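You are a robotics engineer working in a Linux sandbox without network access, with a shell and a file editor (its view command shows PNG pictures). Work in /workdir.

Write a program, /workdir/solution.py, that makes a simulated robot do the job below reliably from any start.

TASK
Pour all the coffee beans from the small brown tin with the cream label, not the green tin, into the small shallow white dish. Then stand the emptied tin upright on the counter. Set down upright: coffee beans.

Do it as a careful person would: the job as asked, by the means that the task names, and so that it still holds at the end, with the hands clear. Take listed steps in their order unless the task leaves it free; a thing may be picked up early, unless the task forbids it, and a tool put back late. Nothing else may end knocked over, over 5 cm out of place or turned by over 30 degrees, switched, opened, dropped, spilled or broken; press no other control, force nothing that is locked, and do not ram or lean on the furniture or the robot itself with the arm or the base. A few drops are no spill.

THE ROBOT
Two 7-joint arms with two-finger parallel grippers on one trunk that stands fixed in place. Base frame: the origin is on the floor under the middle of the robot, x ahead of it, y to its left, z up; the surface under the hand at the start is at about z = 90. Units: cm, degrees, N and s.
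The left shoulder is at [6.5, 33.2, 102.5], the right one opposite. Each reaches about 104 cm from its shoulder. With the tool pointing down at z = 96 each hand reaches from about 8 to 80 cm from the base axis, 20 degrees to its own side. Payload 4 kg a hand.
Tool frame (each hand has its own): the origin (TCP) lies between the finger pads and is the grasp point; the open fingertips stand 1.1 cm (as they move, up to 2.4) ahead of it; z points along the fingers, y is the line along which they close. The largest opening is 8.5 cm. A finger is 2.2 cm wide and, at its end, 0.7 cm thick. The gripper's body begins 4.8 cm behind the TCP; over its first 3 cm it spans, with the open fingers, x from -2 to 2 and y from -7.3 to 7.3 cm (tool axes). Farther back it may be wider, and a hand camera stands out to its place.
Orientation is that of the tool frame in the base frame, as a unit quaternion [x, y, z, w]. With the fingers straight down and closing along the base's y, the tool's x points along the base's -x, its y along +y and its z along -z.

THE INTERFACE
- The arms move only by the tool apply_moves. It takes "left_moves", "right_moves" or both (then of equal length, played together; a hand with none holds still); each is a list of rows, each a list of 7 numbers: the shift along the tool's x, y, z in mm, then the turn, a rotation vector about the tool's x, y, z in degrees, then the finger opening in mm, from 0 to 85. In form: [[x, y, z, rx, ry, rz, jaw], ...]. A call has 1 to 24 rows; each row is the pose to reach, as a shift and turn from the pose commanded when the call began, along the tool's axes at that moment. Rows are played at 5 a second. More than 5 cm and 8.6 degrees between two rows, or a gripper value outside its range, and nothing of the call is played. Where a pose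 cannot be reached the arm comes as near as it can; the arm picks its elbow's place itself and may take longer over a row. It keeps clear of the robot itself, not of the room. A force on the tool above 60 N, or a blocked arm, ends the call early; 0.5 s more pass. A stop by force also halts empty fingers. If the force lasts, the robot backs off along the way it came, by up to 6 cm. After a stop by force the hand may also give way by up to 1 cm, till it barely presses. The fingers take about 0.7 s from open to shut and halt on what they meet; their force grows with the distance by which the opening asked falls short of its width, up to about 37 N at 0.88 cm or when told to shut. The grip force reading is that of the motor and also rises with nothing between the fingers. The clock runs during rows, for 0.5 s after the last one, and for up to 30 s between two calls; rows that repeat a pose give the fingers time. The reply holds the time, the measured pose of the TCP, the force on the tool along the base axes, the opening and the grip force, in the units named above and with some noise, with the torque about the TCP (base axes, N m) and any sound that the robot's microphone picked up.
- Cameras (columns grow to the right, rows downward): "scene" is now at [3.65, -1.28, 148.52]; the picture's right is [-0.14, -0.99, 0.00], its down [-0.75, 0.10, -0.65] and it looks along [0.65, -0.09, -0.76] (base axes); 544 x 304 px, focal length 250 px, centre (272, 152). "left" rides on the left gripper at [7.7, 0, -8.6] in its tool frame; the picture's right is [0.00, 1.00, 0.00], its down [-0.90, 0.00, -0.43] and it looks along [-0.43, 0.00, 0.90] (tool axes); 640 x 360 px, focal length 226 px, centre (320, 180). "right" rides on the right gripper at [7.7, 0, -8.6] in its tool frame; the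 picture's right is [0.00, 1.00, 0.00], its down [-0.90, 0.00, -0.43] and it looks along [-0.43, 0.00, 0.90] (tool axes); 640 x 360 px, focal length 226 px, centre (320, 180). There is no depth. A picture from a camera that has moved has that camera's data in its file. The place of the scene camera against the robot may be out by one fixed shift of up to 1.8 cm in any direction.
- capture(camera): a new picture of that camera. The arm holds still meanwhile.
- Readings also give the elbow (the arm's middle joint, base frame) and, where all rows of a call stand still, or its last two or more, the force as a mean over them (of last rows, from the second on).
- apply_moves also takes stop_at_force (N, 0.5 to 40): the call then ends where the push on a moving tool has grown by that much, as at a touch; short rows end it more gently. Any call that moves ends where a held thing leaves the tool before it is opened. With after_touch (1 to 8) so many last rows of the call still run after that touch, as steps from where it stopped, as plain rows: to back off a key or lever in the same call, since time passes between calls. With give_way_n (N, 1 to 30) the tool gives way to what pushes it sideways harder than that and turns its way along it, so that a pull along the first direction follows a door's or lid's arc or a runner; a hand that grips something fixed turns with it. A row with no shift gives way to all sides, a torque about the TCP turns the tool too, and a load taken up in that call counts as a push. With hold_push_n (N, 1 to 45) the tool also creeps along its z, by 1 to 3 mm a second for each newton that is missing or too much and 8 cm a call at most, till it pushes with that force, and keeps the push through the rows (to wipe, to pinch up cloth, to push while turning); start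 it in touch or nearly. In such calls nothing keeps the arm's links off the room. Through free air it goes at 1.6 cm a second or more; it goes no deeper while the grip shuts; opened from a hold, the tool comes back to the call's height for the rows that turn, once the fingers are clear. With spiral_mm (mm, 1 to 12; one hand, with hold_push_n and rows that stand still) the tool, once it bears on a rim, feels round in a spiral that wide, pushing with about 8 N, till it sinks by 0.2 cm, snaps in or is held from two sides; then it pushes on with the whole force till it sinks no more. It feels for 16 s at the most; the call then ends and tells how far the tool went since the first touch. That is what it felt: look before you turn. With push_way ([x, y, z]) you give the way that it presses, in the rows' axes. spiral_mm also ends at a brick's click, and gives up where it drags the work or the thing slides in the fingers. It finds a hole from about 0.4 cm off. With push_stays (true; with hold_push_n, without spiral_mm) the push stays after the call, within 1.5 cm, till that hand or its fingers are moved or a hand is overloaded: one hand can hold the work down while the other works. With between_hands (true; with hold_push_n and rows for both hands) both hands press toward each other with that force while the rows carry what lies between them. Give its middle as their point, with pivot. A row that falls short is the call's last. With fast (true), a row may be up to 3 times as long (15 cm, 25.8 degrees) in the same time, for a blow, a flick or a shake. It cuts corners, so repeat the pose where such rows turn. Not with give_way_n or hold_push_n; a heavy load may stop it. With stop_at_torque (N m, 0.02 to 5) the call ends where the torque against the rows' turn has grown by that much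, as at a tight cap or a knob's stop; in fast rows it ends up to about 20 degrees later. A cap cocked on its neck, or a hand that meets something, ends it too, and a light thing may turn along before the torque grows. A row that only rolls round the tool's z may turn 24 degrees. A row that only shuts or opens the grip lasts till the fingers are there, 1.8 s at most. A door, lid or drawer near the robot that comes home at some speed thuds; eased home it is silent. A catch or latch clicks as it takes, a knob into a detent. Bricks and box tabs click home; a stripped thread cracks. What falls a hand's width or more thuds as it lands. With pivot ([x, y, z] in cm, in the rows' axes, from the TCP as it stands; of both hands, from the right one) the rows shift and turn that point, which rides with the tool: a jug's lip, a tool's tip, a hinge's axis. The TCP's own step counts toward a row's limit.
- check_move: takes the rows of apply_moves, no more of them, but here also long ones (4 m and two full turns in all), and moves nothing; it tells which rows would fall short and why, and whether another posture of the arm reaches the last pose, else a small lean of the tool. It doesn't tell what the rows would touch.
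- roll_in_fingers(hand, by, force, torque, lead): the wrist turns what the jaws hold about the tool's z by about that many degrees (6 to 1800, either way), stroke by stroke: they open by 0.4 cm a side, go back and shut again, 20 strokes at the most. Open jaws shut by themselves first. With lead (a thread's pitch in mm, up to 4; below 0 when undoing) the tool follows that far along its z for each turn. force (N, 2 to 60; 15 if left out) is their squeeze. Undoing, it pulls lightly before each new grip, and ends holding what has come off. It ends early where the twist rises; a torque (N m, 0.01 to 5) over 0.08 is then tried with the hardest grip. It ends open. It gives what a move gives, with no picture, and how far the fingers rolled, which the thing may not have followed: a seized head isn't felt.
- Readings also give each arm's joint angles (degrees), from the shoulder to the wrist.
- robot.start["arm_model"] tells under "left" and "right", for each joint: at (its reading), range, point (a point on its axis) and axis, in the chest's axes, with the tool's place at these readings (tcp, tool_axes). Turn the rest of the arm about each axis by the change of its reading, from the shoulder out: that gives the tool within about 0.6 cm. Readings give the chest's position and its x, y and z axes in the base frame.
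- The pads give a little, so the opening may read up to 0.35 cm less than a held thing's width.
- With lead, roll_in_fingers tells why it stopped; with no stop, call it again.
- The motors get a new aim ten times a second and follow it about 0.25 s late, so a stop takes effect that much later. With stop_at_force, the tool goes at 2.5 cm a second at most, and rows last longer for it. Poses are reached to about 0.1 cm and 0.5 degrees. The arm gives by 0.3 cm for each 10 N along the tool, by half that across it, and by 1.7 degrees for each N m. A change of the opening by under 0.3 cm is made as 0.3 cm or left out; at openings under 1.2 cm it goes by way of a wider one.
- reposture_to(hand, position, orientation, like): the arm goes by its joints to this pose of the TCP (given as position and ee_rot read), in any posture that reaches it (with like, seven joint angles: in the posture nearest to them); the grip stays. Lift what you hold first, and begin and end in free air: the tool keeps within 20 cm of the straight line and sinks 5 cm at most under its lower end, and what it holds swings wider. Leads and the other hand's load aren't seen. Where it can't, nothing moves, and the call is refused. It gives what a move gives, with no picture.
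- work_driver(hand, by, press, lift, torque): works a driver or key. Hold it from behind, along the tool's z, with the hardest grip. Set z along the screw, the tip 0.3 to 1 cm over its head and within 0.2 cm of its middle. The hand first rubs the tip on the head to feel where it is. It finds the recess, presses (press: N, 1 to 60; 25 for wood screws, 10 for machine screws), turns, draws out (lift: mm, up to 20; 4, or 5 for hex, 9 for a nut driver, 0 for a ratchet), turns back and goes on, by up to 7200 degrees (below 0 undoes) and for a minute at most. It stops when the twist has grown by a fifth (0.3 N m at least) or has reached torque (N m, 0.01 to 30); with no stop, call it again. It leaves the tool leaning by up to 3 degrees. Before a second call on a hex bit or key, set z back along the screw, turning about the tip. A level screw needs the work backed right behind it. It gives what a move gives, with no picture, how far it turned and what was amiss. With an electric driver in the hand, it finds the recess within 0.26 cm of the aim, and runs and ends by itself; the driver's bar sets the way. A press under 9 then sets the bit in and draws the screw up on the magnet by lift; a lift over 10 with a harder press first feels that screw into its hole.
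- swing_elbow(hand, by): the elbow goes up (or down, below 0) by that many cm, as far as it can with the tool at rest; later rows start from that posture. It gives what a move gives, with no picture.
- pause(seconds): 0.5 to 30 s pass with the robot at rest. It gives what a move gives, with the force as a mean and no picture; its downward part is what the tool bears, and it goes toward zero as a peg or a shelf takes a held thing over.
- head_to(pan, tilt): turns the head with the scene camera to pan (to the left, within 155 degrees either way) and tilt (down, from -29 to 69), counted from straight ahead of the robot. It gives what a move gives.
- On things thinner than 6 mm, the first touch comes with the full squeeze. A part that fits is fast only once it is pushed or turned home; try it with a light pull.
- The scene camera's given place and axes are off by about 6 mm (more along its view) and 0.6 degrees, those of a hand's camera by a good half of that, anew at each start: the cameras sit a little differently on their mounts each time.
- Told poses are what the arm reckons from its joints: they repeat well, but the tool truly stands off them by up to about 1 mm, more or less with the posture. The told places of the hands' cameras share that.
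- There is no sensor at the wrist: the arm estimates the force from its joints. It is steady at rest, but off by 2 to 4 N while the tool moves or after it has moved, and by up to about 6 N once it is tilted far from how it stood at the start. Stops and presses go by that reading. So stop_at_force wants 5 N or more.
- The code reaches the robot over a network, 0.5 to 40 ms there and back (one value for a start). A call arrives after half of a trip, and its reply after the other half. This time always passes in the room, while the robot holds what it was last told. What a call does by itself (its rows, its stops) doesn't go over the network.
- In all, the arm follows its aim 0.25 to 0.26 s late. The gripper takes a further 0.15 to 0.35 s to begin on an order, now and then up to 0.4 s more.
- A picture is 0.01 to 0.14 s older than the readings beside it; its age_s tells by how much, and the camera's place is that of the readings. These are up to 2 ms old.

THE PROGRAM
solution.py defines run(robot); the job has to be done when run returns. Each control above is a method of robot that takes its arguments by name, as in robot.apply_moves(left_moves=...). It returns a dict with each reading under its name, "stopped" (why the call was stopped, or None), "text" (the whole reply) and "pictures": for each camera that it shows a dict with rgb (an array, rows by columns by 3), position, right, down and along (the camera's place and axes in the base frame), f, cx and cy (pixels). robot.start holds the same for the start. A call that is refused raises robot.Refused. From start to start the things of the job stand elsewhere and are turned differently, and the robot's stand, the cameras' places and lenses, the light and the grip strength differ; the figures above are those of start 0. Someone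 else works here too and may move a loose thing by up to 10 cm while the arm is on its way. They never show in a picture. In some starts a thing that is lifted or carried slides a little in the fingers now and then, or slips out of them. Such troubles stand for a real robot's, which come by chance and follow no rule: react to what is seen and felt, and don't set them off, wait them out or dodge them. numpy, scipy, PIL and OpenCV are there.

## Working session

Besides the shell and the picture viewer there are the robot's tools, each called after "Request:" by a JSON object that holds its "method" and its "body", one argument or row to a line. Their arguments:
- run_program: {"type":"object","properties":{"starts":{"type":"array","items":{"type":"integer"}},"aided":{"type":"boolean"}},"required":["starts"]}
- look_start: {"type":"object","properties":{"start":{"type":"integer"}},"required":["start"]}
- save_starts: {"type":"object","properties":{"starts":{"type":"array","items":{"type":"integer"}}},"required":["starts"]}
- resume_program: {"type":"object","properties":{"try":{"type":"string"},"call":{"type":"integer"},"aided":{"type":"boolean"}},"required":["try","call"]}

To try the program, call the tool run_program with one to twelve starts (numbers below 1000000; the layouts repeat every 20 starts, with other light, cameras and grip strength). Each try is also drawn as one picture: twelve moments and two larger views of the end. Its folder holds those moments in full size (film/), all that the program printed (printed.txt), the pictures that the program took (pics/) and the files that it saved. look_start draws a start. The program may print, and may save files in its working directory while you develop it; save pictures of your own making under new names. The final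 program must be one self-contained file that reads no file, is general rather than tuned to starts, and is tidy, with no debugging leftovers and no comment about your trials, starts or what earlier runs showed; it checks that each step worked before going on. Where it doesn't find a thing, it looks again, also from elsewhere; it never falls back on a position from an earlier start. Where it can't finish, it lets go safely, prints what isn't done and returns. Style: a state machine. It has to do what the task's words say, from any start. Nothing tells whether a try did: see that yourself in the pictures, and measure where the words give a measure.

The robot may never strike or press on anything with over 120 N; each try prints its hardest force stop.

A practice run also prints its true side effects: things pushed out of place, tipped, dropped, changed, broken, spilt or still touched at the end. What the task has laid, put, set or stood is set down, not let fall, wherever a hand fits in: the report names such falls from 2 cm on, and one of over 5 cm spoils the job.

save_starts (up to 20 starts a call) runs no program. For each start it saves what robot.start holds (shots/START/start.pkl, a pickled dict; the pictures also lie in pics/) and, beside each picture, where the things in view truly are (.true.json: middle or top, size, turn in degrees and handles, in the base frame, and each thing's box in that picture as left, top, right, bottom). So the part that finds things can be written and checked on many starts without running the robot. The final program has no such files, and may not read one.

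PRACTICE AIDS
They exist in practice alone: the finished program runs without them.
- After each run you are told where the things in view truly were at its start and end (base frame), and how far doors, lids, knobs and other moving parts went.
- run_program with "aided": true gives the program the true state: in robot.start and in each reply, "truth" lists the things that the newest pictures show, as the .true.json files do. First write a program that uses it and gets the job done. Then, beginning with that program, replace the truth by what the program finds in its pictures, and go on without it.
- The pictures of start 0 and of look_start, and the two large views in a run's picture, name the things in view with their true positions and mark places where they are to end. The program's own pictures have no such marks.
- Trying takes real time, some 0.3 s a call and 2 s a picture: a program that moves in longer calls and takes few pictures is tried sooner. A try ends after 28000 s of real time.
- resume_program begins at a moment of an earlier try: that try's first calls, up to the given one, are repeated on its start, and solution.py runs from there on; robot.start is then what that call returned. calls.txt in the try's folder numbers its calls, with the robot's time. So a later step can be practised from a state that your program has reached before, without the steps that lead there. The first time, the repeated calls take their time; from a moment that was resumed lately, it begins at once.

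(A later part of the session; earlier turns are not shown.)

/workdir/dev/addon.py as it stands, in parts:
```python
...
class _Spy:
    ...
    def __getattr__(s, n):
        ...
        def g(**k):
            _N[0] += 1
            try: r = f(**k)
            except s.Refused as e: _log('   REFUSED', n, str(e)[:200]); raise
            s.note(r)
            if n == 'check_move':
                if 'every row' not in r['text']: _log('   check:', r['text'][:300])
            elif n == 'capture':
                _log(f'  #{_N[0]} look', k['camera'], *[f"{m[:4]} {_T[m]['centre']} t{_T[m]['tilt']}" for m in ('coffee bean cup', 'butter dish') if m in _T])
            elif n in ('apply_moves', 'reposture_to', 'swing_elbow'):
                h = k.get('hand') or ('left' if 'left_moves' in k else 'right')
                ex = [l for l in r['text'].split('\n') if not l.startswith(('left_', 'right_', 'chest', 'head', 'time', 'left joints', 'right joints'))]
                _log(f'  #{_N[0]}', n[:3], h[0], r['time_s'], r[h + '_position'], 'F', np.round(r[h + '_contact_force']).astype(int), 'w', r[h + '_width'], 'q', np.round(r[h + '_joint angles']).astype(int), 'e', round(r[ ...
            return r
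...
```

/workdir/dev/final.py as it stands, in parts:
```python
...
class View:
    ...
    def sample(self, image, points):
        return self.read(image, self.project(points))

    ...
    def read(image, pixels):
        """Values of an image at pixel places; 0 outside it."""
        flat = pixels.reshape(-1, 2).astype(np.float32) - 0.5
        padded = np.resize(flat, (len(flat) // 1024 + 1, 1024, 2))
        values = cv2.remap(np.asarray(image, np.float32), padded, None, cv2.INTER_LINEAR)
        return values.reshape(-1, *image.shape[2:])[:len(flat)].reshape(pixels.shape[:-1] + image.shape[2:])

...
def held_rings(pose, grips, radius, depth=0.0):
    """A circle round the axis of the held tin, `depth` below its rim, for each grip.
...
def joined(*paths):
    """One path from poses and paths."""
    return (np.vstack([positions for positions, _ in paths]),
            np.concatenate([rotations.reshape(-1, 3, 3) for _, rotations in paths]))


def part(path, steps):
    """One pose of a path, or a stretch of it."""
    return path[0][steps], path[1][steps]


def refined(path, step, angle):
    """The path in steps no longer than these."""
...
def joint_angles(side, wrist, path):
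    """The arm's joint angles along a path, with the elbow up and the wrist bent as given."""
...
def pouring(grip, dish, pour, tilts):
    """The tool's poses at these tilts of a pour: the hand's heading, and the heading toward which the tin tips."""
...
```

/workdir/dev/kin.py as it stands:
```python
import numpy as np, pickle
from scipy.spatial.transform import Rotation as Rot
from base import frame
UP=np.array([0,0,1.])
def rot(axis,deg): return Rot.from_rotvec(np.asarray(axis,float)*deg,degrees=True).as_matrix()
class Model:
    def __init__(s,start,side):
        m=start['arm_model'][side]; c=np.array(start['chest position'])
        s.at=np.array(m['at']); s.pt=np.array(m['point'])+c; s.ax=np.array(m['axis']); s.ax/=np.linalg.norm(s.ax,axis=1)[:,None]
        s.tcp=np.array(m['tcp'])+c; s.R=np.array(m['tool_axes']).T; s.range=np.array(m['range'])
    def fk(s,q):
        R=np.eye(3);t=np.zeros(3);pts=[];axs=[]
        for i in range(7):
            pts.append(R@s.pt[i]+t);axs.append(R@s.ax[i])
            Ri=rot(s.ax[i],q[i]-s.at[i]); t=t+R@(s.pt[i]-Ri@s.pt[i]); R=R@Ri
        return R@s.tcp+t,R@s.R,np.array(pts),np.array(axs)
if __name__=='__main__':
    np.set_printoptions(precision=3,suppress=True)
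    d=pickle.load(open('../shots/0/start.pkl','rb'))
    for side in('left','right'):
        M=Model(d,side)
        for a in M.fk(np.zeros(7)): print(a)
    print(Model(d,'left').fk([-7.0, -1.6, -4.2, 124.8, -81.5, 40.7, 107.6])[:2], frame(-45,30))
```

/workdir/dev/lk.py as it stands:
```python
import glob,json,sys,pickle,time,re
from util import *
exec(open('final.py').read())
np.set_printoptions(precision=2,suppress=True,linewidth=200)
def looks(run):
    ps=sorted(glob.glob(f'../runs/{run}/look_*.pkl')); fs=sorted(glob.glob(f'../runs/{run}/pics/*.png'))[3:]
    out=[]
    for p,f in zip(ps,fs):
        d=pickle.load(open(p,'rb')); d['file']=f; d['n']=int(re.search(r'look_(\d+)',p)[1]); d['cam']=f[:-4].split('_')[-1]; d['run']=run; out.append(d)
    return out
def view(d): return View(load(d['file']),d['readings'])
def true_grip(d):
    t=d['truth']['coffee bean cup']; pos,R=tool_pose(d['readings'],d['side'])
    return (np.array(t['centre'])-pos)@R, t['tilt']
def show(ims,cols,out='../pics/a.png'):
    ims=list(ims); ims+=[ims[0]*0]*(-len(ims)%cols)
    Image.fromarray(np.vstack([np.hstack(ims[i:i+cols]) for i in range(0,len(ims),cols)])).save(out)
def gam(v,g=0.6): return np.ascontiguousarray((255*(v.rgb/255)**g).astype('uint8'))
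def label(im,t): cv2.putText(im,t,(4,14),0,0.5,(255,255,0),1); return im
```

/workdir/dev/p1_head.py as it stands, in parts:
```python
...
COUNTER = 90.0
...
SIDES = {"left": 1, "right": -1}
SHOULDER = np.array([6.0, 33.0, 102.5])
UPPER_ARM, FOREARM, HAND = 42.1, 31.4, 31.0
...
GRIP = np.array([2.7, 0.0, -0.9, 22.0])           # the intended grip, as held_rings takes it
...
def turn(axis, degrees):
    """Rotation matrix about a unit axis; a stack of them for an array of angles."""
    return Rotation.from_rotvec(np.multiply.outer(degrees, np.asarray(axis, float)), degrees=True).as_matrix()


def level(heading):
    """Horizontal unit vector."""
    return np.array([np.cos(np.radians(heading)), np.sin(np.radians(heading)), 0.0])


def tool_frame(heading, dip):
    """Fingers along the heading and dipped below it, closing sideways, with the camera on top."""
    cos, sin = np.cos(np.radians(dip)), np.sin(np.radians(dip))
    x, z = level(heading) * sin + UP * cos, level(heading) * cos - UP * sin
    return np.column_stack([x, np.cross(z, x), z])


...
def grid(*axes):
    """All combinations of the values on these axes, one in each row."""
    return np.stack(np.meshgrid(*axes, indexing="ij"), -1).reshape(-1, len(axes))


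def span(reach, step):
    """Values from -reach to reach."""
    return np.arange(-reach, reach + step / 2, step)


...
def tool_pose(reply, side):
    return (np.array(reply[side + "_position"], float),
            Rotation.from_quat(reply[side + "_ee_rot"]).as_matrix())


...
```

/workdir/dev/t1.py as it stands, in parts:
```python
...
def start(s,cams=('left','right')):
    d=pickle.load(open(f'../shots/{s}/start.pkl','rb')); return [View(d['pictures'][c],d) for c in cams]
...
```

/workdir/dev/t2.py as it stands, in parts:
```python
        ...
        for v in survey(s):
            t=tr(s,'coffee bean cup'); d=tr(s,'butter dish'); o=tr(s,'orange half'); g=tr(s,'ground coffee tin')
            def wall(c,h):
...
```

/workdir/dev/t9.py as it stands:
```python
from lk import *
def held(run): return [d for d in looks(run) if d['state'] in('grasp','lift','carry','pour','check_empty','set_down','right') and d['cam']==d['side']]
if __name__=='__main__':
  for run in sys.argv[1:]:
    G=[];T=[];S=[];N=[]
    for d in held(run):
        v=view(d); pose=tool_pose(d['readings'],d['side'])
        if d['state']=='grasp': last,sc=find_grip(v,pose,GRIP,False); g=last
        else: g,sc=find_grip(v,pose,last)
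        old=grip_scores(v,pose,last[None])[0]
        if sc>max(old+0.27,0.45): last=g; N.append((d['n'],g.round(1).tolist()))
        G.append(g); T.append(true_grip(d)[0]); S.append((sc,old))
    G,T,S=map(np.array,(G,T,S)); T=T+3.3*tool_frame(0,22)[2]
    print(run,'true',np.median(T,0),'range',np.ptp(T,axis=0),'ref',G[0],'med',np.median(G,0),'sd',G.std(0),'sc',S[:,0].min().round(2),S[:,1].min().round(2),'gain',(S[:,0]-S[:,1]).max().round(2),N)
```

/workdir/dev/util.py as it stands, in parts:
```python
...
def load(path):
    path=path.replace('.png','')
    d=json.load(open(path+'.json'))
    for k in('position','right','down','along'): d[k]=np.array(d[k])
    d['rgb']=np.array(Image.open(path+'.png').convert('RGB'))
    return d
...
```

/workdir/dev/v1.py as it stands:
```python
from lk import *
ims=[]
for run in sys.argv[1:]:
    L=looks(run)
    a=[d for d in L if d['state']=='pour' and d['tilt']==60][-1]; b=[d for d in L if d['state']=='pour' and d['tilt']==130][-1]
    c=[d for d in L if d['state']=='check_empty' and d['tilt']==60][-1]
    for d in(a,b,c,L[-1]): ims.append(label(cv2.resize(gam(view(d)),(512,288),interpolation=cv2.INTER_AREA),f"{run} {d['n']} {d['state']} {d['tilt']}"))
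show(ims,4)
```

```bash
cd /workdir/dev; cat > ev.py <<'EOF'
from t9 import *
def pile(v,dish):
    g=grid(span(5,.2),span(5,.2)); g=g[np.linalg.norm(g,axis=1)<5]
    P=np.column_stack([dish+g,np.full(len(g),COUNTER+1.0)])
    seen=v.sample(np.ones_like(v.open),P)>.99; dark=(v.sample(v.light,P)<-0.9)&seen
    return g[dark].mean(0),dark.sum()/seen.sum(),seen.mean()
for run in sys.argv[1:]:
    L=looks(run); log=open(f'../runs/{run}/log.txt').read()
    first={};mv={}
    for d in L:
        for n,t in d['truth'].items():
            if 'centre' in t and n not in('coffee bean cup','orange half'):
                first.setdefault(n,np.array(t['centre'])); mv[n]=np.linalg.norm(first[n]-t['centre'])
    H=held(run); E=[];T=[]
    for a,b in zip(H,H[1:]):
        t=true_grip(a)[0]+3.3*tool_frame(0,22)[2]; E.append(b['grip'][:3]-t); T.append(t)
    E=np.array(E); T=np.array(T)
    q=np.array([[int(x) for x in m.split()] for m in re.findall(r'(?:app|swi) .* q \[(.*?)\]',log)]); e=[int(x) for x in re.findall(r' e (\d+)',log)]
    c=[d for d in L if d['state']=='check_empty' and d['tilt']==60][-1]; dish=np.array(c['truth']['butter dish']['centre'][:2])
    hd,way=map(float,re.findall(r'plan .*\[(.*?)\]\n',log)[-1].split()); sgn=np.sign(hd-way)
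    B=np.array([level(way)[:2],level(way+90*sgn)[:2]])
    p,share,seen=pile(view(c),dish); tm=max(d['truth']['coffee bean cup']['tilt'] for d in H)
    print(run[4:],c['side'][0],f'skew{hd-way:.0f}','moved',{n:round(x,1) for n,x in mv.items() if x>0.15},'griperr',abs(E).max(0),'x',T[:,0].min().round(1),T[:,0].max().round(1),'q',abs(q).max(0)[[0,3,4,5,6]],'e',min(e),'disherr',B@(c['dish']-dish),'pile',B@p,round(share,2),round(seen,2),'tilt',tm,H[-1]['truth']['coffee bean cup']['tilt'])
EOF
python3 ev.py 009_start{1,2,3,4,5,6} 010_start{7,8,9,10,11,12,13}; python3 v1.py 010_start{7,8,9,10,11,12,13}
```

```text
start1 l skew75 moved {} griperr [0.22 0.14 0.58] x 1.4 2.4 q [ 84 138 109  86 106] e 125 disherr [0.21 0.41] pile [ 1.16 -0.32] 0.55 0.99 tilt 131 3
start2 l skew75 moved {} griperr [0.2  0.09 0.52] x 2.7 2.8 q [ 32 141 129  96 145] e 127 disherr [-0.16  0.7 ] pile [1.14 0.79] 0.61 0.94 tilt 130 0
start3 l skew60 moved {} griperr [0.32 0.32 0.35] x 2.5 2.6 q [ 94 132 108  77 132] e 106 disherr [0.01 0.37] pile [1.34 0.15] 0.55 1.0 tilt 131 2
start4 l skew75 moved {} griperr [0.28 0.17 0.42] x 2.5 2.7 q [ 88 126 122  87 104] e 125 disherr [-0.14  0.34] pile [1.7  0.46] 0.34 0.94 tilt 130 1
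start5 l skew75 moved {} griperr [0.52 0.28 0.52] x 2.7 4.1 q [ 84 117 119  87 104] e 125 disherr [-0.15  0.36] pile [1.36 0.43] 0.4 0.98 tilt 129 4
start6 r skew50 moved {} griperr [0.29 0.38 1.1 ] x 2.4 3.9 q [ 90 139 144  96 144] e 126 disherr [-0.01 -0.04] pile [ 1.53 -0.15] 0.19 1.0 tilt 128 1
start7 l skew60 moved {} griperr [0.4  0.36 0.56] x 2.4 2.6 q [ 95 126 121  91 134] e 113 disherr [0.54 0.23] pile [1.57 0.17] 0.5 1.0 tilt 131 1
start8 r skew75 moved {} griperr [0.65 0.36 0.34] x 1.2 2.8 q [ 76 124 125 105 118] e 122 disherr [0.2  0.38] pile [0.46 0.17] 0.64 0.96 tilt 127 2
start9 l skew75 moved {} griperr [0.46 0.2  0.5 ] x 2.6 4.8 q [ 27 134 121  88 140] e 124 disherr [-0.01 -0.  ] pile [0.88 0.64] 0.68 0.94 tilt 130 0
start10 l skew-50 moved {} griperr [0.12 0.13 0.16] x 2.5 2.6 q [ 88 137  61  96 161] e 104 disherr [ 0.55 -0.66] pile [ 0.73 -0.59] 0.47 1.0 tilt 130 0
start11 l skew-75 moved {} griperr [0.77 0.11 1.16] x 2.6 2.8 q [ 68 134 125  95 137] e 125 disherr [ 0.37 -0.23] pile [ 1.91 -0.36] 0.5 1.0 tilt 131 1
start12 l skew60 moved {} griperr [0.17 0.05 0.21] x 2.9 3.0 q [ 94 134 109  72 110] e 128 disherr [-0.23  0.02] pile [1.19 0.23] 0.52 1.0 tilt 130 0
start13 r skew-75 moved {} griperr [0.48 0.18 0.45] x 2.4 2.5 q [ 71 129  65  87 147] e 105 disherr [0.47 0.63] pile [0.82 0.18] 0.56 0.94 tilt 130 0
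```

View /workdir/pics/a.png

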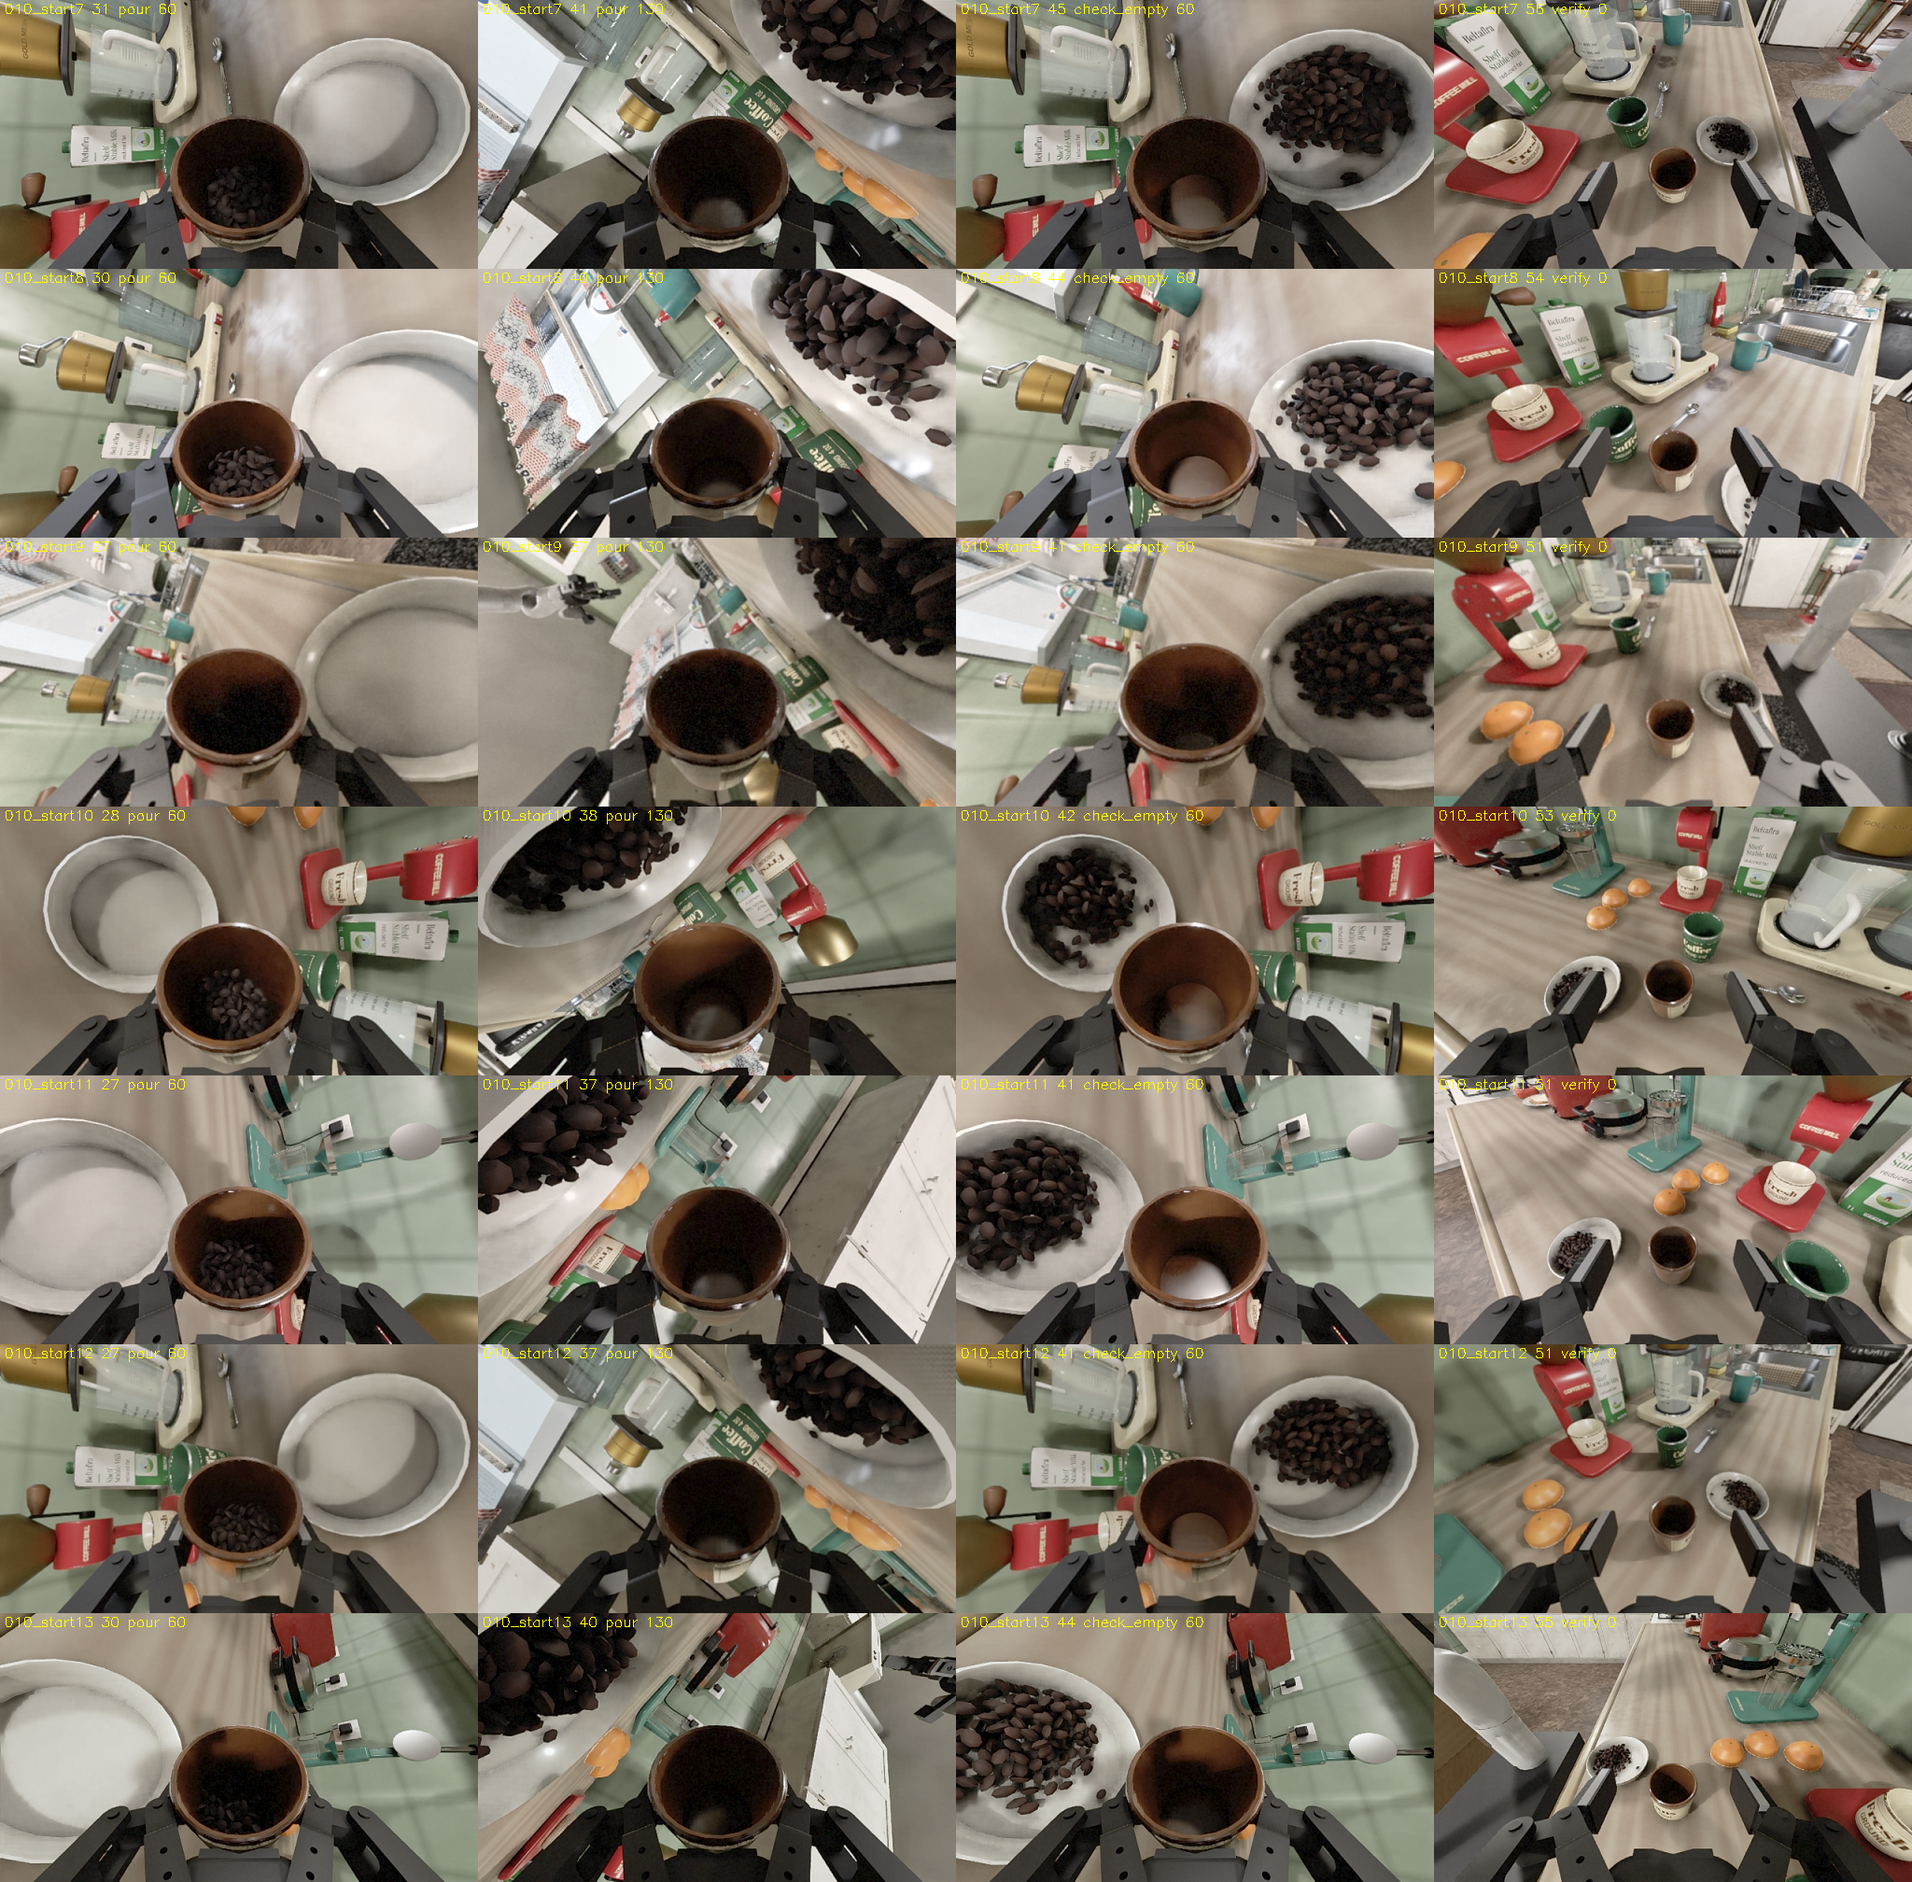

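```bash
cd /workdir/dev; for r in 010_start10 010_start13; do echo $r; grep -E "^==|app|swi|plan " ../runs/$r/log.txt | sed -n '/== lift/,$p' | sed -E 's/F \[[^]]*\]//' | cut -c1-120; done; python3 - <<'EOF'
from t9 import *
for run in ['008_start0','009_start1','009_start5','009_start6','010_start8','010_start9']:
    print(run,*[f"{d['readings']['time_s']:.0f}s/{d['tilt']}:{true_grip(d)[0][0]+3.06:.1f}" for d in held(run)])
EOF
```

```text
010_start10
== lift
  #17 app l 47.1 [74.23, 1.75, 97.52]  w 6.72 q [ 22  41   1 102  17 -32 -12] e 134 
   plan left [ 73.96   1.91 -30.15] [67.2  -1.52  9.66] [60.45 -4.95 50.  ] [ 50. 100.]
== carry
  #20 app l 50.3 [67.48, -1.51, 97.57]  w 6.72 q [ 88  73  83  93 -48  16 -27] e 114 
  #22 app l 53.2 [60.71, -4.65, 97.49]  w 6.72 q [ 75  87 104  36 -31  94 -80] e 104 
== pour
  #24 swi l 57.3 [60.72, -4.68, 97.51]  w 6.72 q [  64   70   22   35   44   96 -106] e 116 
  #25 app l 59.7 [60.21, -2.22, 99.11]  w 6.72 q [  64   46   20   70   39   64 -134] e 132 
  #27 app l 62.2 [59.0, 0.47, 98.7]  w 6.72 q [  64   32   24   95   44   35 -156] e 138 
  #29 app l 67.0 [58.75, 1.97, 97.34]  w 6.72 q [  76   32   48  112   33    1 -161] e 138 
  #31 app l 71.7 [58.55, 3.29, 97.36]  w 6.72 q [  66   30   44  125   18  -28 -152] e 139 
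  #33 app l 74.6 [58.4, 3.92, 98.24]  w 6.72 q [  58   30   38  130   16  -41 -154] e 139 
  #35 app l 78.0 [58.28, 4.84, 99.11]  w 6.72 q [  48   32   32  134   18  -57 -158] e 138 
  #37 app l 81.0 [58.12, 5.46, 100.08]  w 6.72 q [  40   35   24  137   17  -70 -160] e 137 
== check_empty
  #41 app l 86.0 [58.94, 0.45, 98.65]  w 6.72 q [  81   38   52   96   10   27 -128] e 135 
  #43 swi l 88.8 [58.97, 0.5, 98.69]  w 6.72 q [  62   31   20   95   47   36 -158] e 138 
  #44 app l 92.5 [59.97, -4.92, 97.52]  w 6.72 q [  64   70   20   36   46   96 -108] e 117 
== set_down
  #46 app l 95.3 [63.03, -7.98, 97.46]  w 6.72 q [  68   57   18   67   61   66 -115] e 125 
  #48 app l 96.7 [63.04, -8.11, 95.64]  w 6.72 q [  68   58   18   67   61   65 -117] e 124 
  #49 app l 99.7 [63.06, -7.97, 94.02]  w 6.72 q [  68   60   18   67   61   64 -118] e 123 stopped in row 12 (left hand
== let_go
  #50 app l 101.2 [63.06, -7.97, 94.02]  w 8.53 q [  68   60   18   67   61   64 -118] e 123 
  #51 app l 102.9 [56.37, -11.13, 97.1]  w 8.53 q [  75   57   17   67   58   71 -117] e 125 
  #52 app l 104.6 [56.42, -11.14, 107.96]  w 8.53 q [  74   49   17   61   57   77 -105] e 130 
== verify
010_start13
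== lift
  #18 app r 54.2 [63.81, 12.15, 97.49]  w 6.68 q [ 41  40  -3 105 -23 -35  16] e 135 
   plan right [63.76 12.11 30.02] [58.54 13.87 59.74] [53.32 15.62 90.  ] [ 90. 165.]
== carry
  #21 app r 56.9 [58.54, 13.93, 97.38]  w 6.68 q [ 10  44 -30 106  33 -28   0] e 133 
  #23 app r 59.7 [53.44, 15.67, 97.41]  w 6.68 q [-13  88 -96  90  65  31  25] e 105 
== pour
  #25 swi r 65.5 [53.31, 15.73, 97.41]  w 6.68 q [ -5  57 -50  91 -57  27 121] e 126  right hand out of reach, approache
  #26 app r 67.8 [51.26, 16.21, 98.94]  w 6.68 q [ -9  60 -72 105 -50 -11 147] e 124 
  #28 swi r 73.6 [51.19, 16.29, 98.96]  w 6.68 q [  1  45 -48 105  60 -14  24] e 133  right hand out of reach, approache
  #29 app r 75.7 [47.74, 17.96, 98.74]  w 6.68 q [ 33  33 -13 117  23 -36  60] e 138 
  #31 app r 80.5 [46.21, 18.39, 97.99]  w 6.68 q [ 48  36  -1 123   7 -51  84] e 137 
  #33 app r 85.5 [44.89, 18.77, 98.86]  w 6.68 q [ 60  40   6 127  -4 -66 102] e 135 
  #35 app r 88.6 [44.03, 18.99, 99.04]  w 6.68 q [ 64  43   9 128  -7 -74 109] e 133 
  #37 app r 91.6 [43.33, 19.16, 99.31]  w 6.68 q [ 68  47  12 128 -10 -82 116] e 131 
  #39 app r 94.6 [42.58, 19.4, 100.47]  w 6.68 q [ 71  49  15 129 -13 -87 122] e 130 
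== check_empty
  #43 app r 99.7 [47.53, 18.04, 98.57]  w 6.68 q [ 33  34 -12 117  25 -37  59] e 138 
  #45 app r 104.2 [52.58, 16.73, 97.15]  w 6.68 q [-12  85 -92  91  62  26  24] e 107 
== set_down
  #47 swi r 110.3 [52.59, 16.74, 97.18]  w 6.68 q [ -2  56 -47  92 -63  28 125] e 126  right hand out of reach, approach
  #48 app r 112.1 [52.58, 10.67, 97.01]  w 6.68 q [-10  54 -47  96 -62  32 128] e 127 
  #50 app r 113.6 [52.62, 10.71, 95.18]  w 6.68 q [-10  57 -47  97 -63  31 130] e 126 
  #51 app r 116.0 [52.63, 10.81, 93.94]  w 6.64 q [-10  58 -48  97 -63  30 132] e 125 stopped in row 10 (right hand): th
== let_go
  #52 app r 117.6 [52.63, 10.81, 93.94]  w 8.52 q [-10  58 -48  97 -63  30 132] e 125 
  #53 app r 119.3 [52.57, 3.34, 96.88]  w 8.52 q [-19  53 -46 100 -58  38 128] e 128 
  #54 app r 121.0 [52.64, 3.3, 107.99]  w 8.52 q [-19  40 -46  94 -55  48 112] e 135 
== verify
008_start0 47s/0:2.6 48s/0:2.7 51s/0:2.6 53s/0:2.6 56s/35:2.6 58s/60:2.6 63s/80:2.7 70s/100:2.7 73s/110:2.7 76s/120:2.8 79s/130:2.8 79s/130:2.8 84s/60:2.7 88s/0:3.8 90s/0:3.8
009_start1 45s/0:2.4 47s/0:1.5 49s/0:1.6 51s/0:1.5 54s/35:1.5 57s/60:1.5 61s/80:1.5 66s/100:1.5 69s/110:1.4 72s/120:1.5 74s/130:1.5 74s/130:1.5 79s/60:1.5 83s/0:1.6 86s/0:1.6
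009_start5 46s/0:2.7 48s/0:2.7 50s/0:2.7 52s/0:2.7 55s/0:2.7 56s/0:2.7 59s/35:2.7 62s/60:2.7 66s/80:2.7 71s/100:2.8 74s/110:2.7 77s/120:2.7 80s/130:3.1 80s/130:3.1 85s/60:3.6 89s/0:4.1 92s/0:4.0
009_start6 55s/0:2.5 56s/0:2.5 60s/0:2.5 62s/0:2.4 66s/0:2.6 68s/35:2.7 71s/60:3.0 76s/80:3.0 81s/100:3.0 84s/110:3.2 87s/120:3.4 89s/130:3.4 89s/130:3.4 95s/60:3.9 99s/0:3.9 102s/0:3.9
010_start8 54s/0:2.4 56s/0:2.8 57s/0:2.8 59s/0:1.2 61s/0:1.3 64s/35:1.3 67s/60:1.3 72s/80:1.3 78s/100:1.2 81s/110:1.3 84s/120:1.3 87s/130:1.3 87s/130:1.3 92s/60:1.3 96s/0:1.2 99s/0:1.2
010_start9 44s/0:2.6 46s/0:2.6 48s/0:3.0 51s/0:3.0 54s/35:3.0 57s/60:3.0 62s/80:3.0 67s/100:3.0 70s/110:3.0 73s/120:3.0 76s/130:3.0 76s/130:3.0 81s/60:3.3 86s/0:4.8 91s/0:4.8
```

```bash
cd /workdir/dev; sed -n '24,27p' ../runs/010_start10/calls.txt | cut -c1-200; cat > sim.py <<'EOF'
from t9 import *
from kin import Model
st=pickle.load(open('../shots/0/start.pkl','rb')); M={s:Model(st,s) for s in SIDES}
def track(side,q,path,W=np.ones(7),damp=1e-4):
    q=np.array(q,float); m=M[side]
    for p,R in zip(*path):
        for _ in range(2):
            P,Rm,pts,ax=m.fk(q)
            J=np.vstack([np.cross(ax,P-pts).T/100,ax.T]); e=np.r_[(p-P)/100,Rotation.from_matrix(R@Rm.T).as_rotvec()]
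            JW=J*W; q=q+np.degrees(W*(JW.T@np.linalg.solve(JW@JW.T+damp*np.eye(6),e)))
    return q
def pairs(run):
    H=held(run); log=open(f'../runs/{run}/log.txt').read(); sw=[int(x) for x in re.findall(r'#(\d+) swi',log)]
    for a,b in zip(H,H[1:]):
        if any(a['n']<k<b['n'] for k in sw) or b['state']=='set_down' or b['n']-a['n']<2: continue
        s=a['side']; yield s,a,b,np.array(a['readings'][s+'_joint angles']),np.array(b['readings'][s+'_joint angles']),refined(joined(tool_pose(a['readings'],s),tool_pose(b['readings'],s)),1,2)
if __name__=='__main__':
  np.set_printoptions(precision=0)
  for run in sys.argv[1:]:
    for s,a,b,qa,qb,path in pairs(run):
        print(run,b['state'],b['tilt'],qa,qb,track(s,qa,path)-qb)
EOF
python3 sim.py 010_start10 009_start3
```

```text
24 57.3 s swing_elbow
25 59.7 s apply_moves
26 59.7 s capture
27 62.2 s apply_moves
010_start10 lift 0 [ 23.  45.   3. 103.  16. -38. -11.] [ 22.  41.   1. 102.  17. -32. -12.] [ 0.  0.  0.  0. -0. -0. -0.]
010_start10 carry 0 [ 22.  41.   1. 102.  17. -32. -12.] [ 88.  73.  83.  93. -48.  16. -27.] [-11. -20. -34.  -0. -62. -39.  80.]
010_start10 carry 0 [ 88.  73.  83.  93. -48.  16. -27.] [ 75.  87. 104.  36. -31.  94. -80.] [-0.  0.  1.  0. -1.  0.  1.]
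010_start10 pour 60 [  64.   46.   20.   70.   39.   64. -134.] [  64.   32.   24.   95.   44.   35. -156.] [ 1.  0.  1.  0. -1. -0.  1.]
010_start10 pour 80 [  64.   32.   24.   95.   44.   35. -156.] [  76.   32.   48.  112.   33.    1. -161.] [ -1.  -0.  -1.  -0.  20.   1. -20.]
010_start10 pour 100 [  76.   32.   48.  112.   33.    1. -161.] [  66.   30.   44.  125.   18.  -28. -152.] [  6.   3.   9.   0.   9.  -2. -11.]
010_start10 pour 110 [  66.   30.   44.  125.   18.  -28. -152.] [  58.   30.   38.  130.   16.  -41. -154.] [ 2.  1.  2.  0.  1. -1. -2.]
010_start10 pour 120 [  58.   30.   38.  130.   16.  -41. -154.] [  48.   32.   32.  134.   18.  -57. -158.] [ 2.  1.  3.  0.  1. -1. -2.]
010_start10 pour 130 [  48.   32.   32.  134.   18.  -57. -158.] [  40.   35.   24.  137.   17.  -70. -160.] [ 3.  1.  4.  0.  1. -1. -3.]
010_start10 check_empty 60 [  40.   35.   24.  137.   17.  -70. -160.] [  81.   38.   52.   96.   10.   27. -128.] [-1. -0. -1.  0.  2. -0. -2.]
009_start3 lift 0 [-20.  44.  -4. 106. 101. -68. -33.] [-19.  40.  -4. 105. 102. -68. -38.] [ 0.  0.  0. -0. -0. -0.  0.]
009_start3 carry 0 [-19.  40.  -4. 105. 102. -68. -38.] [-10.  42.  -7.  99. 104. -66. -42.] [ 0.  0.  0.  0. -0. -0.  0.]
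009_start3 carry 0 [-10.  42.  -7.  99. 104. -66. -42.] [ -0.  47.  -9.  88. 107. -66. -49.] [ 0.  0.  0. -0.  0. -0.  0.]
009_start3 pour 35 [ -0.  47.  -9.  88. 107. -66. -49.] [  8.  30. -10. 104. 102. -39. -24.] [ 0. -0. -0.  0. -0.  0.  0.]
009_start3 pour 60 [  8.  30. -10. 104. 102. -39. -24.] [ 20.  24.  -9. 115.  64. -20.  24.] [ 0.  0.  0.  0. -0. -0.  0.]
009_start3 pour 80 [ 20.  24.  -9. 115.  64. -20.  24.] [ 55.  26.  22. 124.  19. -30.  69.] [-0. -0. -1.  0. -0. -0.  1.]
009_start3 pour 100 [ 55.  26.  22. 124.  19. -30.  69.] [ 80.  36.  42. 130.  -7. -42.  91.] [-1. -0. -1.  0. -0. -0.  1.]
009_start3 pour 110 [ 80.  36.  42. 130.  -7. -42.  91.] [ 88.  42.  47. 131. -15. -46.  97.] [-0. -0. -0.  0.  0.  0.  0.]
009_start3 pour 120 [ 88.  42.  47. 131. -15. -46.  97.] [ 94.  48.  52. 132. -21. -51. 102.] [-0. -0. -0. -0.  0.  0.  0.]
009_start3 pour 130 [ 94.  48.  52. 132. -21. -51. 102.] [ 94.  50.  48. 132. -31. -58. 113.] [ 4.  4.  7.  0.  3.  3. -7.]
009_start3 check_empty 60 [ 94.  50.  48. 132. -31. -58. 113.] [ 17.  26. -17. 115.  48. -15.  40.] [-2.  0. -2. -0. -2.  1.  2.]
009_start3 check_empty 0 [ 17.  26. -17. 115.  48. -15.  40.] [-27.  86. -95.  86.  42.  43.  50.] [-0.  1. -1.  0.  1.  0. -1.]
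```

```bash
cd /workdir/dev; cat > sim2.py <<'EOF'
from t9 import *
def tracked(side,q,P,R):
    """batched: q (N,7) robot convention, P (N,n,3), R (N,n,3,3)"""
    sg=SIDES[side]; signs=np.array([-sg,1,-sg,1,sg,1,sg]); signs=np.array([-sg,1,sg,1,sg,1,sg]); a=np.radians(q*signs); out=[];E=[]
    for k in range(P.shape[1]):
        for _ in range(2):
            F=np.tile(np.eye(3),(len(a),1,1)); p=np.tile(SHOULDER*[1,sg,1],(len(a),1)); ax=[];pt=[]
            for j,l in enumerate((0,UPPER_ARM,0,FOREARM,0,HAND,0)):
                ax.append(F[:,:,2-j%2]); pt.append(p); F=F@turn(np.eye(3)[2-j%2],np.degrees(a[:,j])); p=p+l*F[:,:,2]
            ax=np.stack(ax,1);pt=np.stack(pt,1)
            J=np.concatenate([np.cross(ax,p[:,None]-pt)/100,ax],2).transpose(0,2,1)
            e=np.c_[(P[:,k]-p)/100,Rotation.from_matrix(R[:,k]@(F*[-1,-1,1]).transpose(0,2,1)).as_rotvec()]
            a=a+(J.transpose(0,2,1)@np.linalg.solve(J@J.transpose(0,2,1)+1e-4*np.eye(6),e[...,None]))[...,0]
        out.append(np.degrees(a)*signs); E.append(pt[:,3])
    return np.stack(out,1),np.stack(E,1)
if __name__=='__main__':
  np.set_printoptions(precision=0)
  tilts=np.linspace(0,130,27)
  for dish in [(42,19),(51,23),(58,6),(45,1),(52,-5),(47,-18),(45,-25)]:
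    print('dish',dish)
    for side in SIDES:
      for wrist in(-1,1):
        pours=[(h,h+s) for s in(-75,-60,-45,45,60,75) for h in span(130,10)]
        ps=[pouring(GRIP,np.array(dish,float),p,tilts) for p in pours]; P=np.array([p[0] for p in ps]); R=np.array([p[1] for p in ps])
        q0=np.array([joint_angles(side,wrist,part(p,0))[0] for p in ps]); Q,E=tracked(side,q0,P,R); W=P-31*R[...,2]
        ok=(abs(Q[...,[0,2,4,6]]).max((1,2))<155)&(abs(Q[...,5]).max(1)<106)&(Q[...,3].max(1)<137)&(Q[...,3].min(1)>30)&(E[...,2].min(1)>120)&(W[...,0].min(1)>20)&(W[...,0].max(1)<66)
        m=abs(Q[...,5]).min(1); o=[]
        for s in(-75,-60,-45,45,60,75):
            k=[i for i,p in enumerate(pours) if p[1]-p[0]==s and ok[i] and m[i]>24]
            if k: o.append(f"{s}:"+','.join(f"{pours[i][0]:.0f}({m[i]:.0f})" for i in (k if len(k)<4 else [k[0],k[int(np.argmax(m[k]))],k[-1]])))
        if o: print('   ',side,wrist,' | '.join(o))
EOF
python3 sim2.py
```

```text
dish (42, 19)
    left -1 -75:-110(71)
    right -1 75:90(40),100(42),110(44)
dish (51, 23)
    left -1 -75:-90(64) | 75:70(66)
    right -1 75:90(33)
dish (58, 6)
    left -1 -75:-80(47),-50(41) | -60:-80(26) | 60:20(24) | 75:-30(36),40(53),40(53)
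    right -1 -75:-20(44),-10(41),0(39) | 75:70(38),80(40)
dish (45, 1)
dish (52, -5)
    left -1 -75:-90(46),-90(46),-60(40) | -60:-90(25) | 60:20(28),30(33) | 75:0(44),10(46),20(49)
    right -1 -75:-40(57)
dish (47, -18)
    left -1 -75:-100(41),-90(39),-80(37)
    right -1 -75:-70(70)
dish (45, -25)
    left -1 -75:-100(36),-90(34)
    right -1 -75:-80(72) | 75:100(70)
```

```bash
cd /workdir/dev; cat > sim3.py <<'EOF'
from sim2 import *
np.set_printoptions(precision=1)
tilts=np.linspace(0,127,26)
for dip in(15,22,30):
  G=np.append(tool_frame(0,dip).T@[0.2,0,2.3],dip); print('DIP',dip)
  for dish in [(42,19),(51,23),(58,6),(45,1),(42,-5),(52,-5),(47,-18),(45,-25)]:
    o=[]
    for side in SIDES:
        pours=[(h,h+s) for s in(-90,-75,-60,60,75,90) for h in span(130,10)]
        ps=[pouring(G,np.array(dish,float),p,tilts) for p in pours]; P=np.array([p[0] for p in ps]); R=np.array([p[1] for p in ps])
        q0=np.array([joint_angles(side,-1,part(p,0))[0] for p in ps]); Q,E=tracked(side,q0,P,R); W=P-31*R[...,2]
        lo=np.array([-110,-30,-70,30,-155,-106,-155]); hi=np.array([85,75,70,137,155,-25,155])
        c=(((Q-Q.clip(lo,hi))/8)**2).sum(2).max(1)+np.maximum(21-W[...,0].min(1),0)**2+np.maximum(W[...,0].max(1)-66,0)**2
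        lip=np.array([held_rings(part(p,20),G[None],3.5)[0][:,2].min()-90 for p in ps])
        for s in(60,75,90):
            k=[i for i,p in enumerate(pours) if abs(p[1]-p[0])==s]; i=k[np.argmin(c[k])]
            o.append(f"{side[0]}{s}: {c[i]:4.1f} h{pours[i][0]:4.0f} n{(c[k]<1).sum():2d} lip{lip[i]:.1f}")
    print(dish,' | '.join(o))
EOF
python3 sim3.py
```

```text
DIP 15
(42, 19) l60:  2.8 h -70 n 0 lip3.8 | l75:  0.0 h-110 n 3 lip4.5 | l90:  0.0 h-110 n 7 lip6.6 | r60:  0.0 h 110 n 1 lip3.8 | r75:  0.0 h  90 n 4 lip4.5 | r90:  0.0 h  80 n10 lip6.6
(51, 23) l60:  0.8 h  80 n 1 lip3.8 | l75:  0.0 h -90 n 5 lip4.5 | l90:  0.0 h -90 n13 lip6.6 | r60:  2.6 h 100 n 0 lip3.8 | r75:  0.0 h  90 n 2 lip4.5 | r90:  0.0 h  50 n13 lip6.6
(58, 6) l60:  0.0 h -80 n 7 lip3.8 | l75:  0.0 h -80 n17 lip4.5 | l90:  0.0 h -80 n25 lip6.6 | r60:  0.0 h -30 n 5 lip3.8 | r75:  0.0 h -20 n13 lip4.5 | r90:  0.0 h -20 n22 lip6.6
(45, 1) l60:  2.7 h-110 n 0 lip3.8 | l75:  0.3 h-100 n 2 lip4.5 | l90:  0.0 h-100 n 7 lip6.6 | r60:  2.1 h 110 n 0 lip3.8 | r75:  0.2 h 100 n 2 lip4.5 | r90:  0.0 h  90 n 7 lip6.6
(42, -5) l60:  1.8 h-110 n 0 lip3.8 | l75:  0.0 h-110 n 2 lip4.5 | l90:  0.0 h-110 n 6 lip6.6 | r60:  5.7 h  80 n 0 lip3.8 | r75:  0.0 h 110 n 2 lip4.5 | r90:  0.0 h  90 n 7 lip6.6
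(52, -5) l60:  0.0 h -90 n 3 lip3.8 | l75:  0.0 h -90 n11 lip4.5 | l90:  0.0 h -90 n23 lip6.6 | r60:  0.0 h -50 n 5 lip3.8 | r75:  0.0 h -50 n 8 lip4.5 | r90:  0.0 h -50 n13 lip6.6
(47, -18) l60:  1.7 h-100 n 0 lip3.8 | l75:  0.0 h-100 n 4 lip4.5 | l90:  0.0 h-100 n11 lip6.6 | r60:  5.0 h 100 n 0 lip3.8 | r75:  0.0 h 100 n 3 lip4.5 | r90:  0.0 h -70 n10 lip6.6
(45, -25) l60:  0.9 h-110 n 1 lip3.8 | l75:  0.0 h-100 n 3 lip4.5 | l90:  0.0 h-100 n 8 lip6.6 | r60:  1.5 h 110 n 0 lip3.8 | r75:  0.0 h 100 n 4 lip4.5 | r90:  0.0 h -80 n12 lip6.6
DIP 22
(42, 19) l60:  4.3 h -70 n 0 lip3.8 | l75:  0.0 h-110 n 1 lip4.9 | l90:  0.0 h-110 n 9 lip6.7 | r60:  2.1 h 110 n 0 lip3.8 | r75:  0.0 h 100 n 3 lip4.9 | r90:  0.0 h  70 n10 lip6.7
(51, 23) l60:  0.8 h -40 n 2 lip3.8 | l75:  0.0 h  70 n 4 lip4.9 | l90:  0.0 h -90 n12 lip6.7 | r60:  5.4 h 100 n 0 lip3.8 | r75:  0.0 h  90 n 1 lip4.9 | r90:  0.0 h   0 n11 lip6.7
(58, 6) l60:  0.0 h -80 n 7 lip3.8 | l75:  0.0 h -80 n17 lip4.9 | l90:  0.0 h -80 n22 lip6.7 | r60:  0.0 h -30 n 3 lip3.8 | r75:  0.0 h -20 n 9 lip4.9 | r90:  0.0 h -20 n21 lip6.7
(45, 1) l60:  3.8 h-110 n 0 lip3.8 | l75:  0.1 h-110 n 1 lip4.9 | l90:  0.0 h-110 n 6 lip6.7 | r60:  2.8 h 110 n 0 lip3.8 | r75:  0.1 h 110 n 2 lip4.9 | r90:  0.0 h  90 n 6 lip6.7
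(42, -5) l60:  2.7 h-110 n 0 lip3.8 | l75:  0.1 h-110 n 1 lip4.9 | l90:  0.0 h-110 n 6 lip6.7 | r60:  8.5 h  70 n 0 lip3.8 | r75:  0.5 h 110 n 1 lip4.9 | r90:  0.0 h 100 n 5 lip6.7
(52, -5) l60:  0.0 h  20 n 3 lip3.8 | l75:  0.0 h -90 n12 lip4.9 | l90:  0.0 h -90 n22 lip6.7 | r60:  0.4 h -50 n 3 lip3.8 | r75:  0.0 h -50 n 8 lip4.9 | r90:  0.0 h -50 n16 lip6.7
(47, -18) l60:  5.0 h-110 n 0 lip3.8 | l75:  0.0 h-100 n 2 lip4.9 | l90:  0.0 h-100 n 9 lip6.7 | r60:  3.6 h  30 n 0 lip3.8 | r75:  0.0 h 100 n 3 lip4.9 | r90:  0.0 h -70 n 8 lip6.7
(45, -25) l60:  3.5 h-110 n 0 lip3.8 | l75:  0.0 h-100 n 3 lip4.9 | l90:  0.0 h-110 n 8 lip6.7 | r60:  2.3 h 110 n 0 lip3.8 | r75:  0.0 h -80 n 5 lip4.9 | r90:  0.0 h -80 n11 lip6.7
DIP 30
(42, 19) l60:  7.6 h-120 n 0 lip3.8 | l75:  0.2 h-110 n 2 lip5.3 | l90:  0.0 h-120 n 8 lip6.9 | r60:  2.5 h 120 n 0 lip3.8 | r75:  0.0 h 100 n 3 lip5.3 | r90:  0.0 h  70 n 8 lip6.9
(51, 23) l60:  1.5 h  90 n 0 lip3.8 | l75:  0.0 h  80 n 4 lip5.3 | l90:  0.0 h -90 n 9 lip6.9 | r60: 28.9 h  70 n 0 lip3.8 | r75:  0.5 h   0 n 2 lip5.3 | r90:  0.0 h   0 n10 lip6.9
(58, 6) l60:  0.0 h  50 n 2 lip3.8 | l75:  0.0 h -60 n11 lip5.3 | l90:  0.0 h -80 n20 lip6.9 | r60:  1.4 h -30 n 0 lip3.8 | r75:  0.0 h -20 n 6 lip5.3 | r90:  0.0 h -20 n16 lip6.9
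(45, 1) l60:  4.5 h  30 n 0 lip3.8 | l75:  0.3 h-110 n 1 lip5.3 | l90:  0.0 h-110 n 4 lip6.9 | r60:  3.1 h 110 n 0 lip3.8 | r75:  0.2 h 110 n 1 lip5.3 | r90:  0.0 h 100 n 6 lip6.9
(42, -5) l60:  3.7 h-120 n 0 lip3.8 | l75:  0.4 h-120 n 1 lip5.3 | l90:  0.0 h-120 n 7 lip6.9 | r60:  8.0 h  70 n 0 lip3.8 | r75:  0.4 h 120 n 1 lip5.3 | r90:  0.0 h 110 n 4 lip6.9
(52, -5) l60:  0.1 h  30 n 1 lip3.8 | l75:  0.0 h -80 n 8 lip5.3 | l90:  0.0 h -90 n16 lip6.9 | r60:  0.9 h -20 n 3 lip3.8 | r75:  0.0 h -50 n10 lip5.3 | r90:  0.0 h -50 n20 lip6.9
(47, -18) l60:  4.8 h-110 n 0 lip3.8 | l75:  0.0 h-100 n 2 lip5.3 | l90:  0.0 h-100 n 7 lip6.9 | r60:  4.0 h  30 n 0 lip3.8 | r75:  0.0 h -80 n 2 lip5.3 | r90:  0.0 h -80 n 8 lip6.9
(45, -25) l60: 42.7 h  20 n 0 lip3.8 | l75:  0.0 h-110 n 2 lip5.3 | l90:  0.0 h-110 n 5 lip6.9 | r60:  5.2 h-110 n 0 lip3.8 | r75:  0.0 h -90 n 4 lip5.3 | r90:  0.0 h -90 n 9 lip6.9
```

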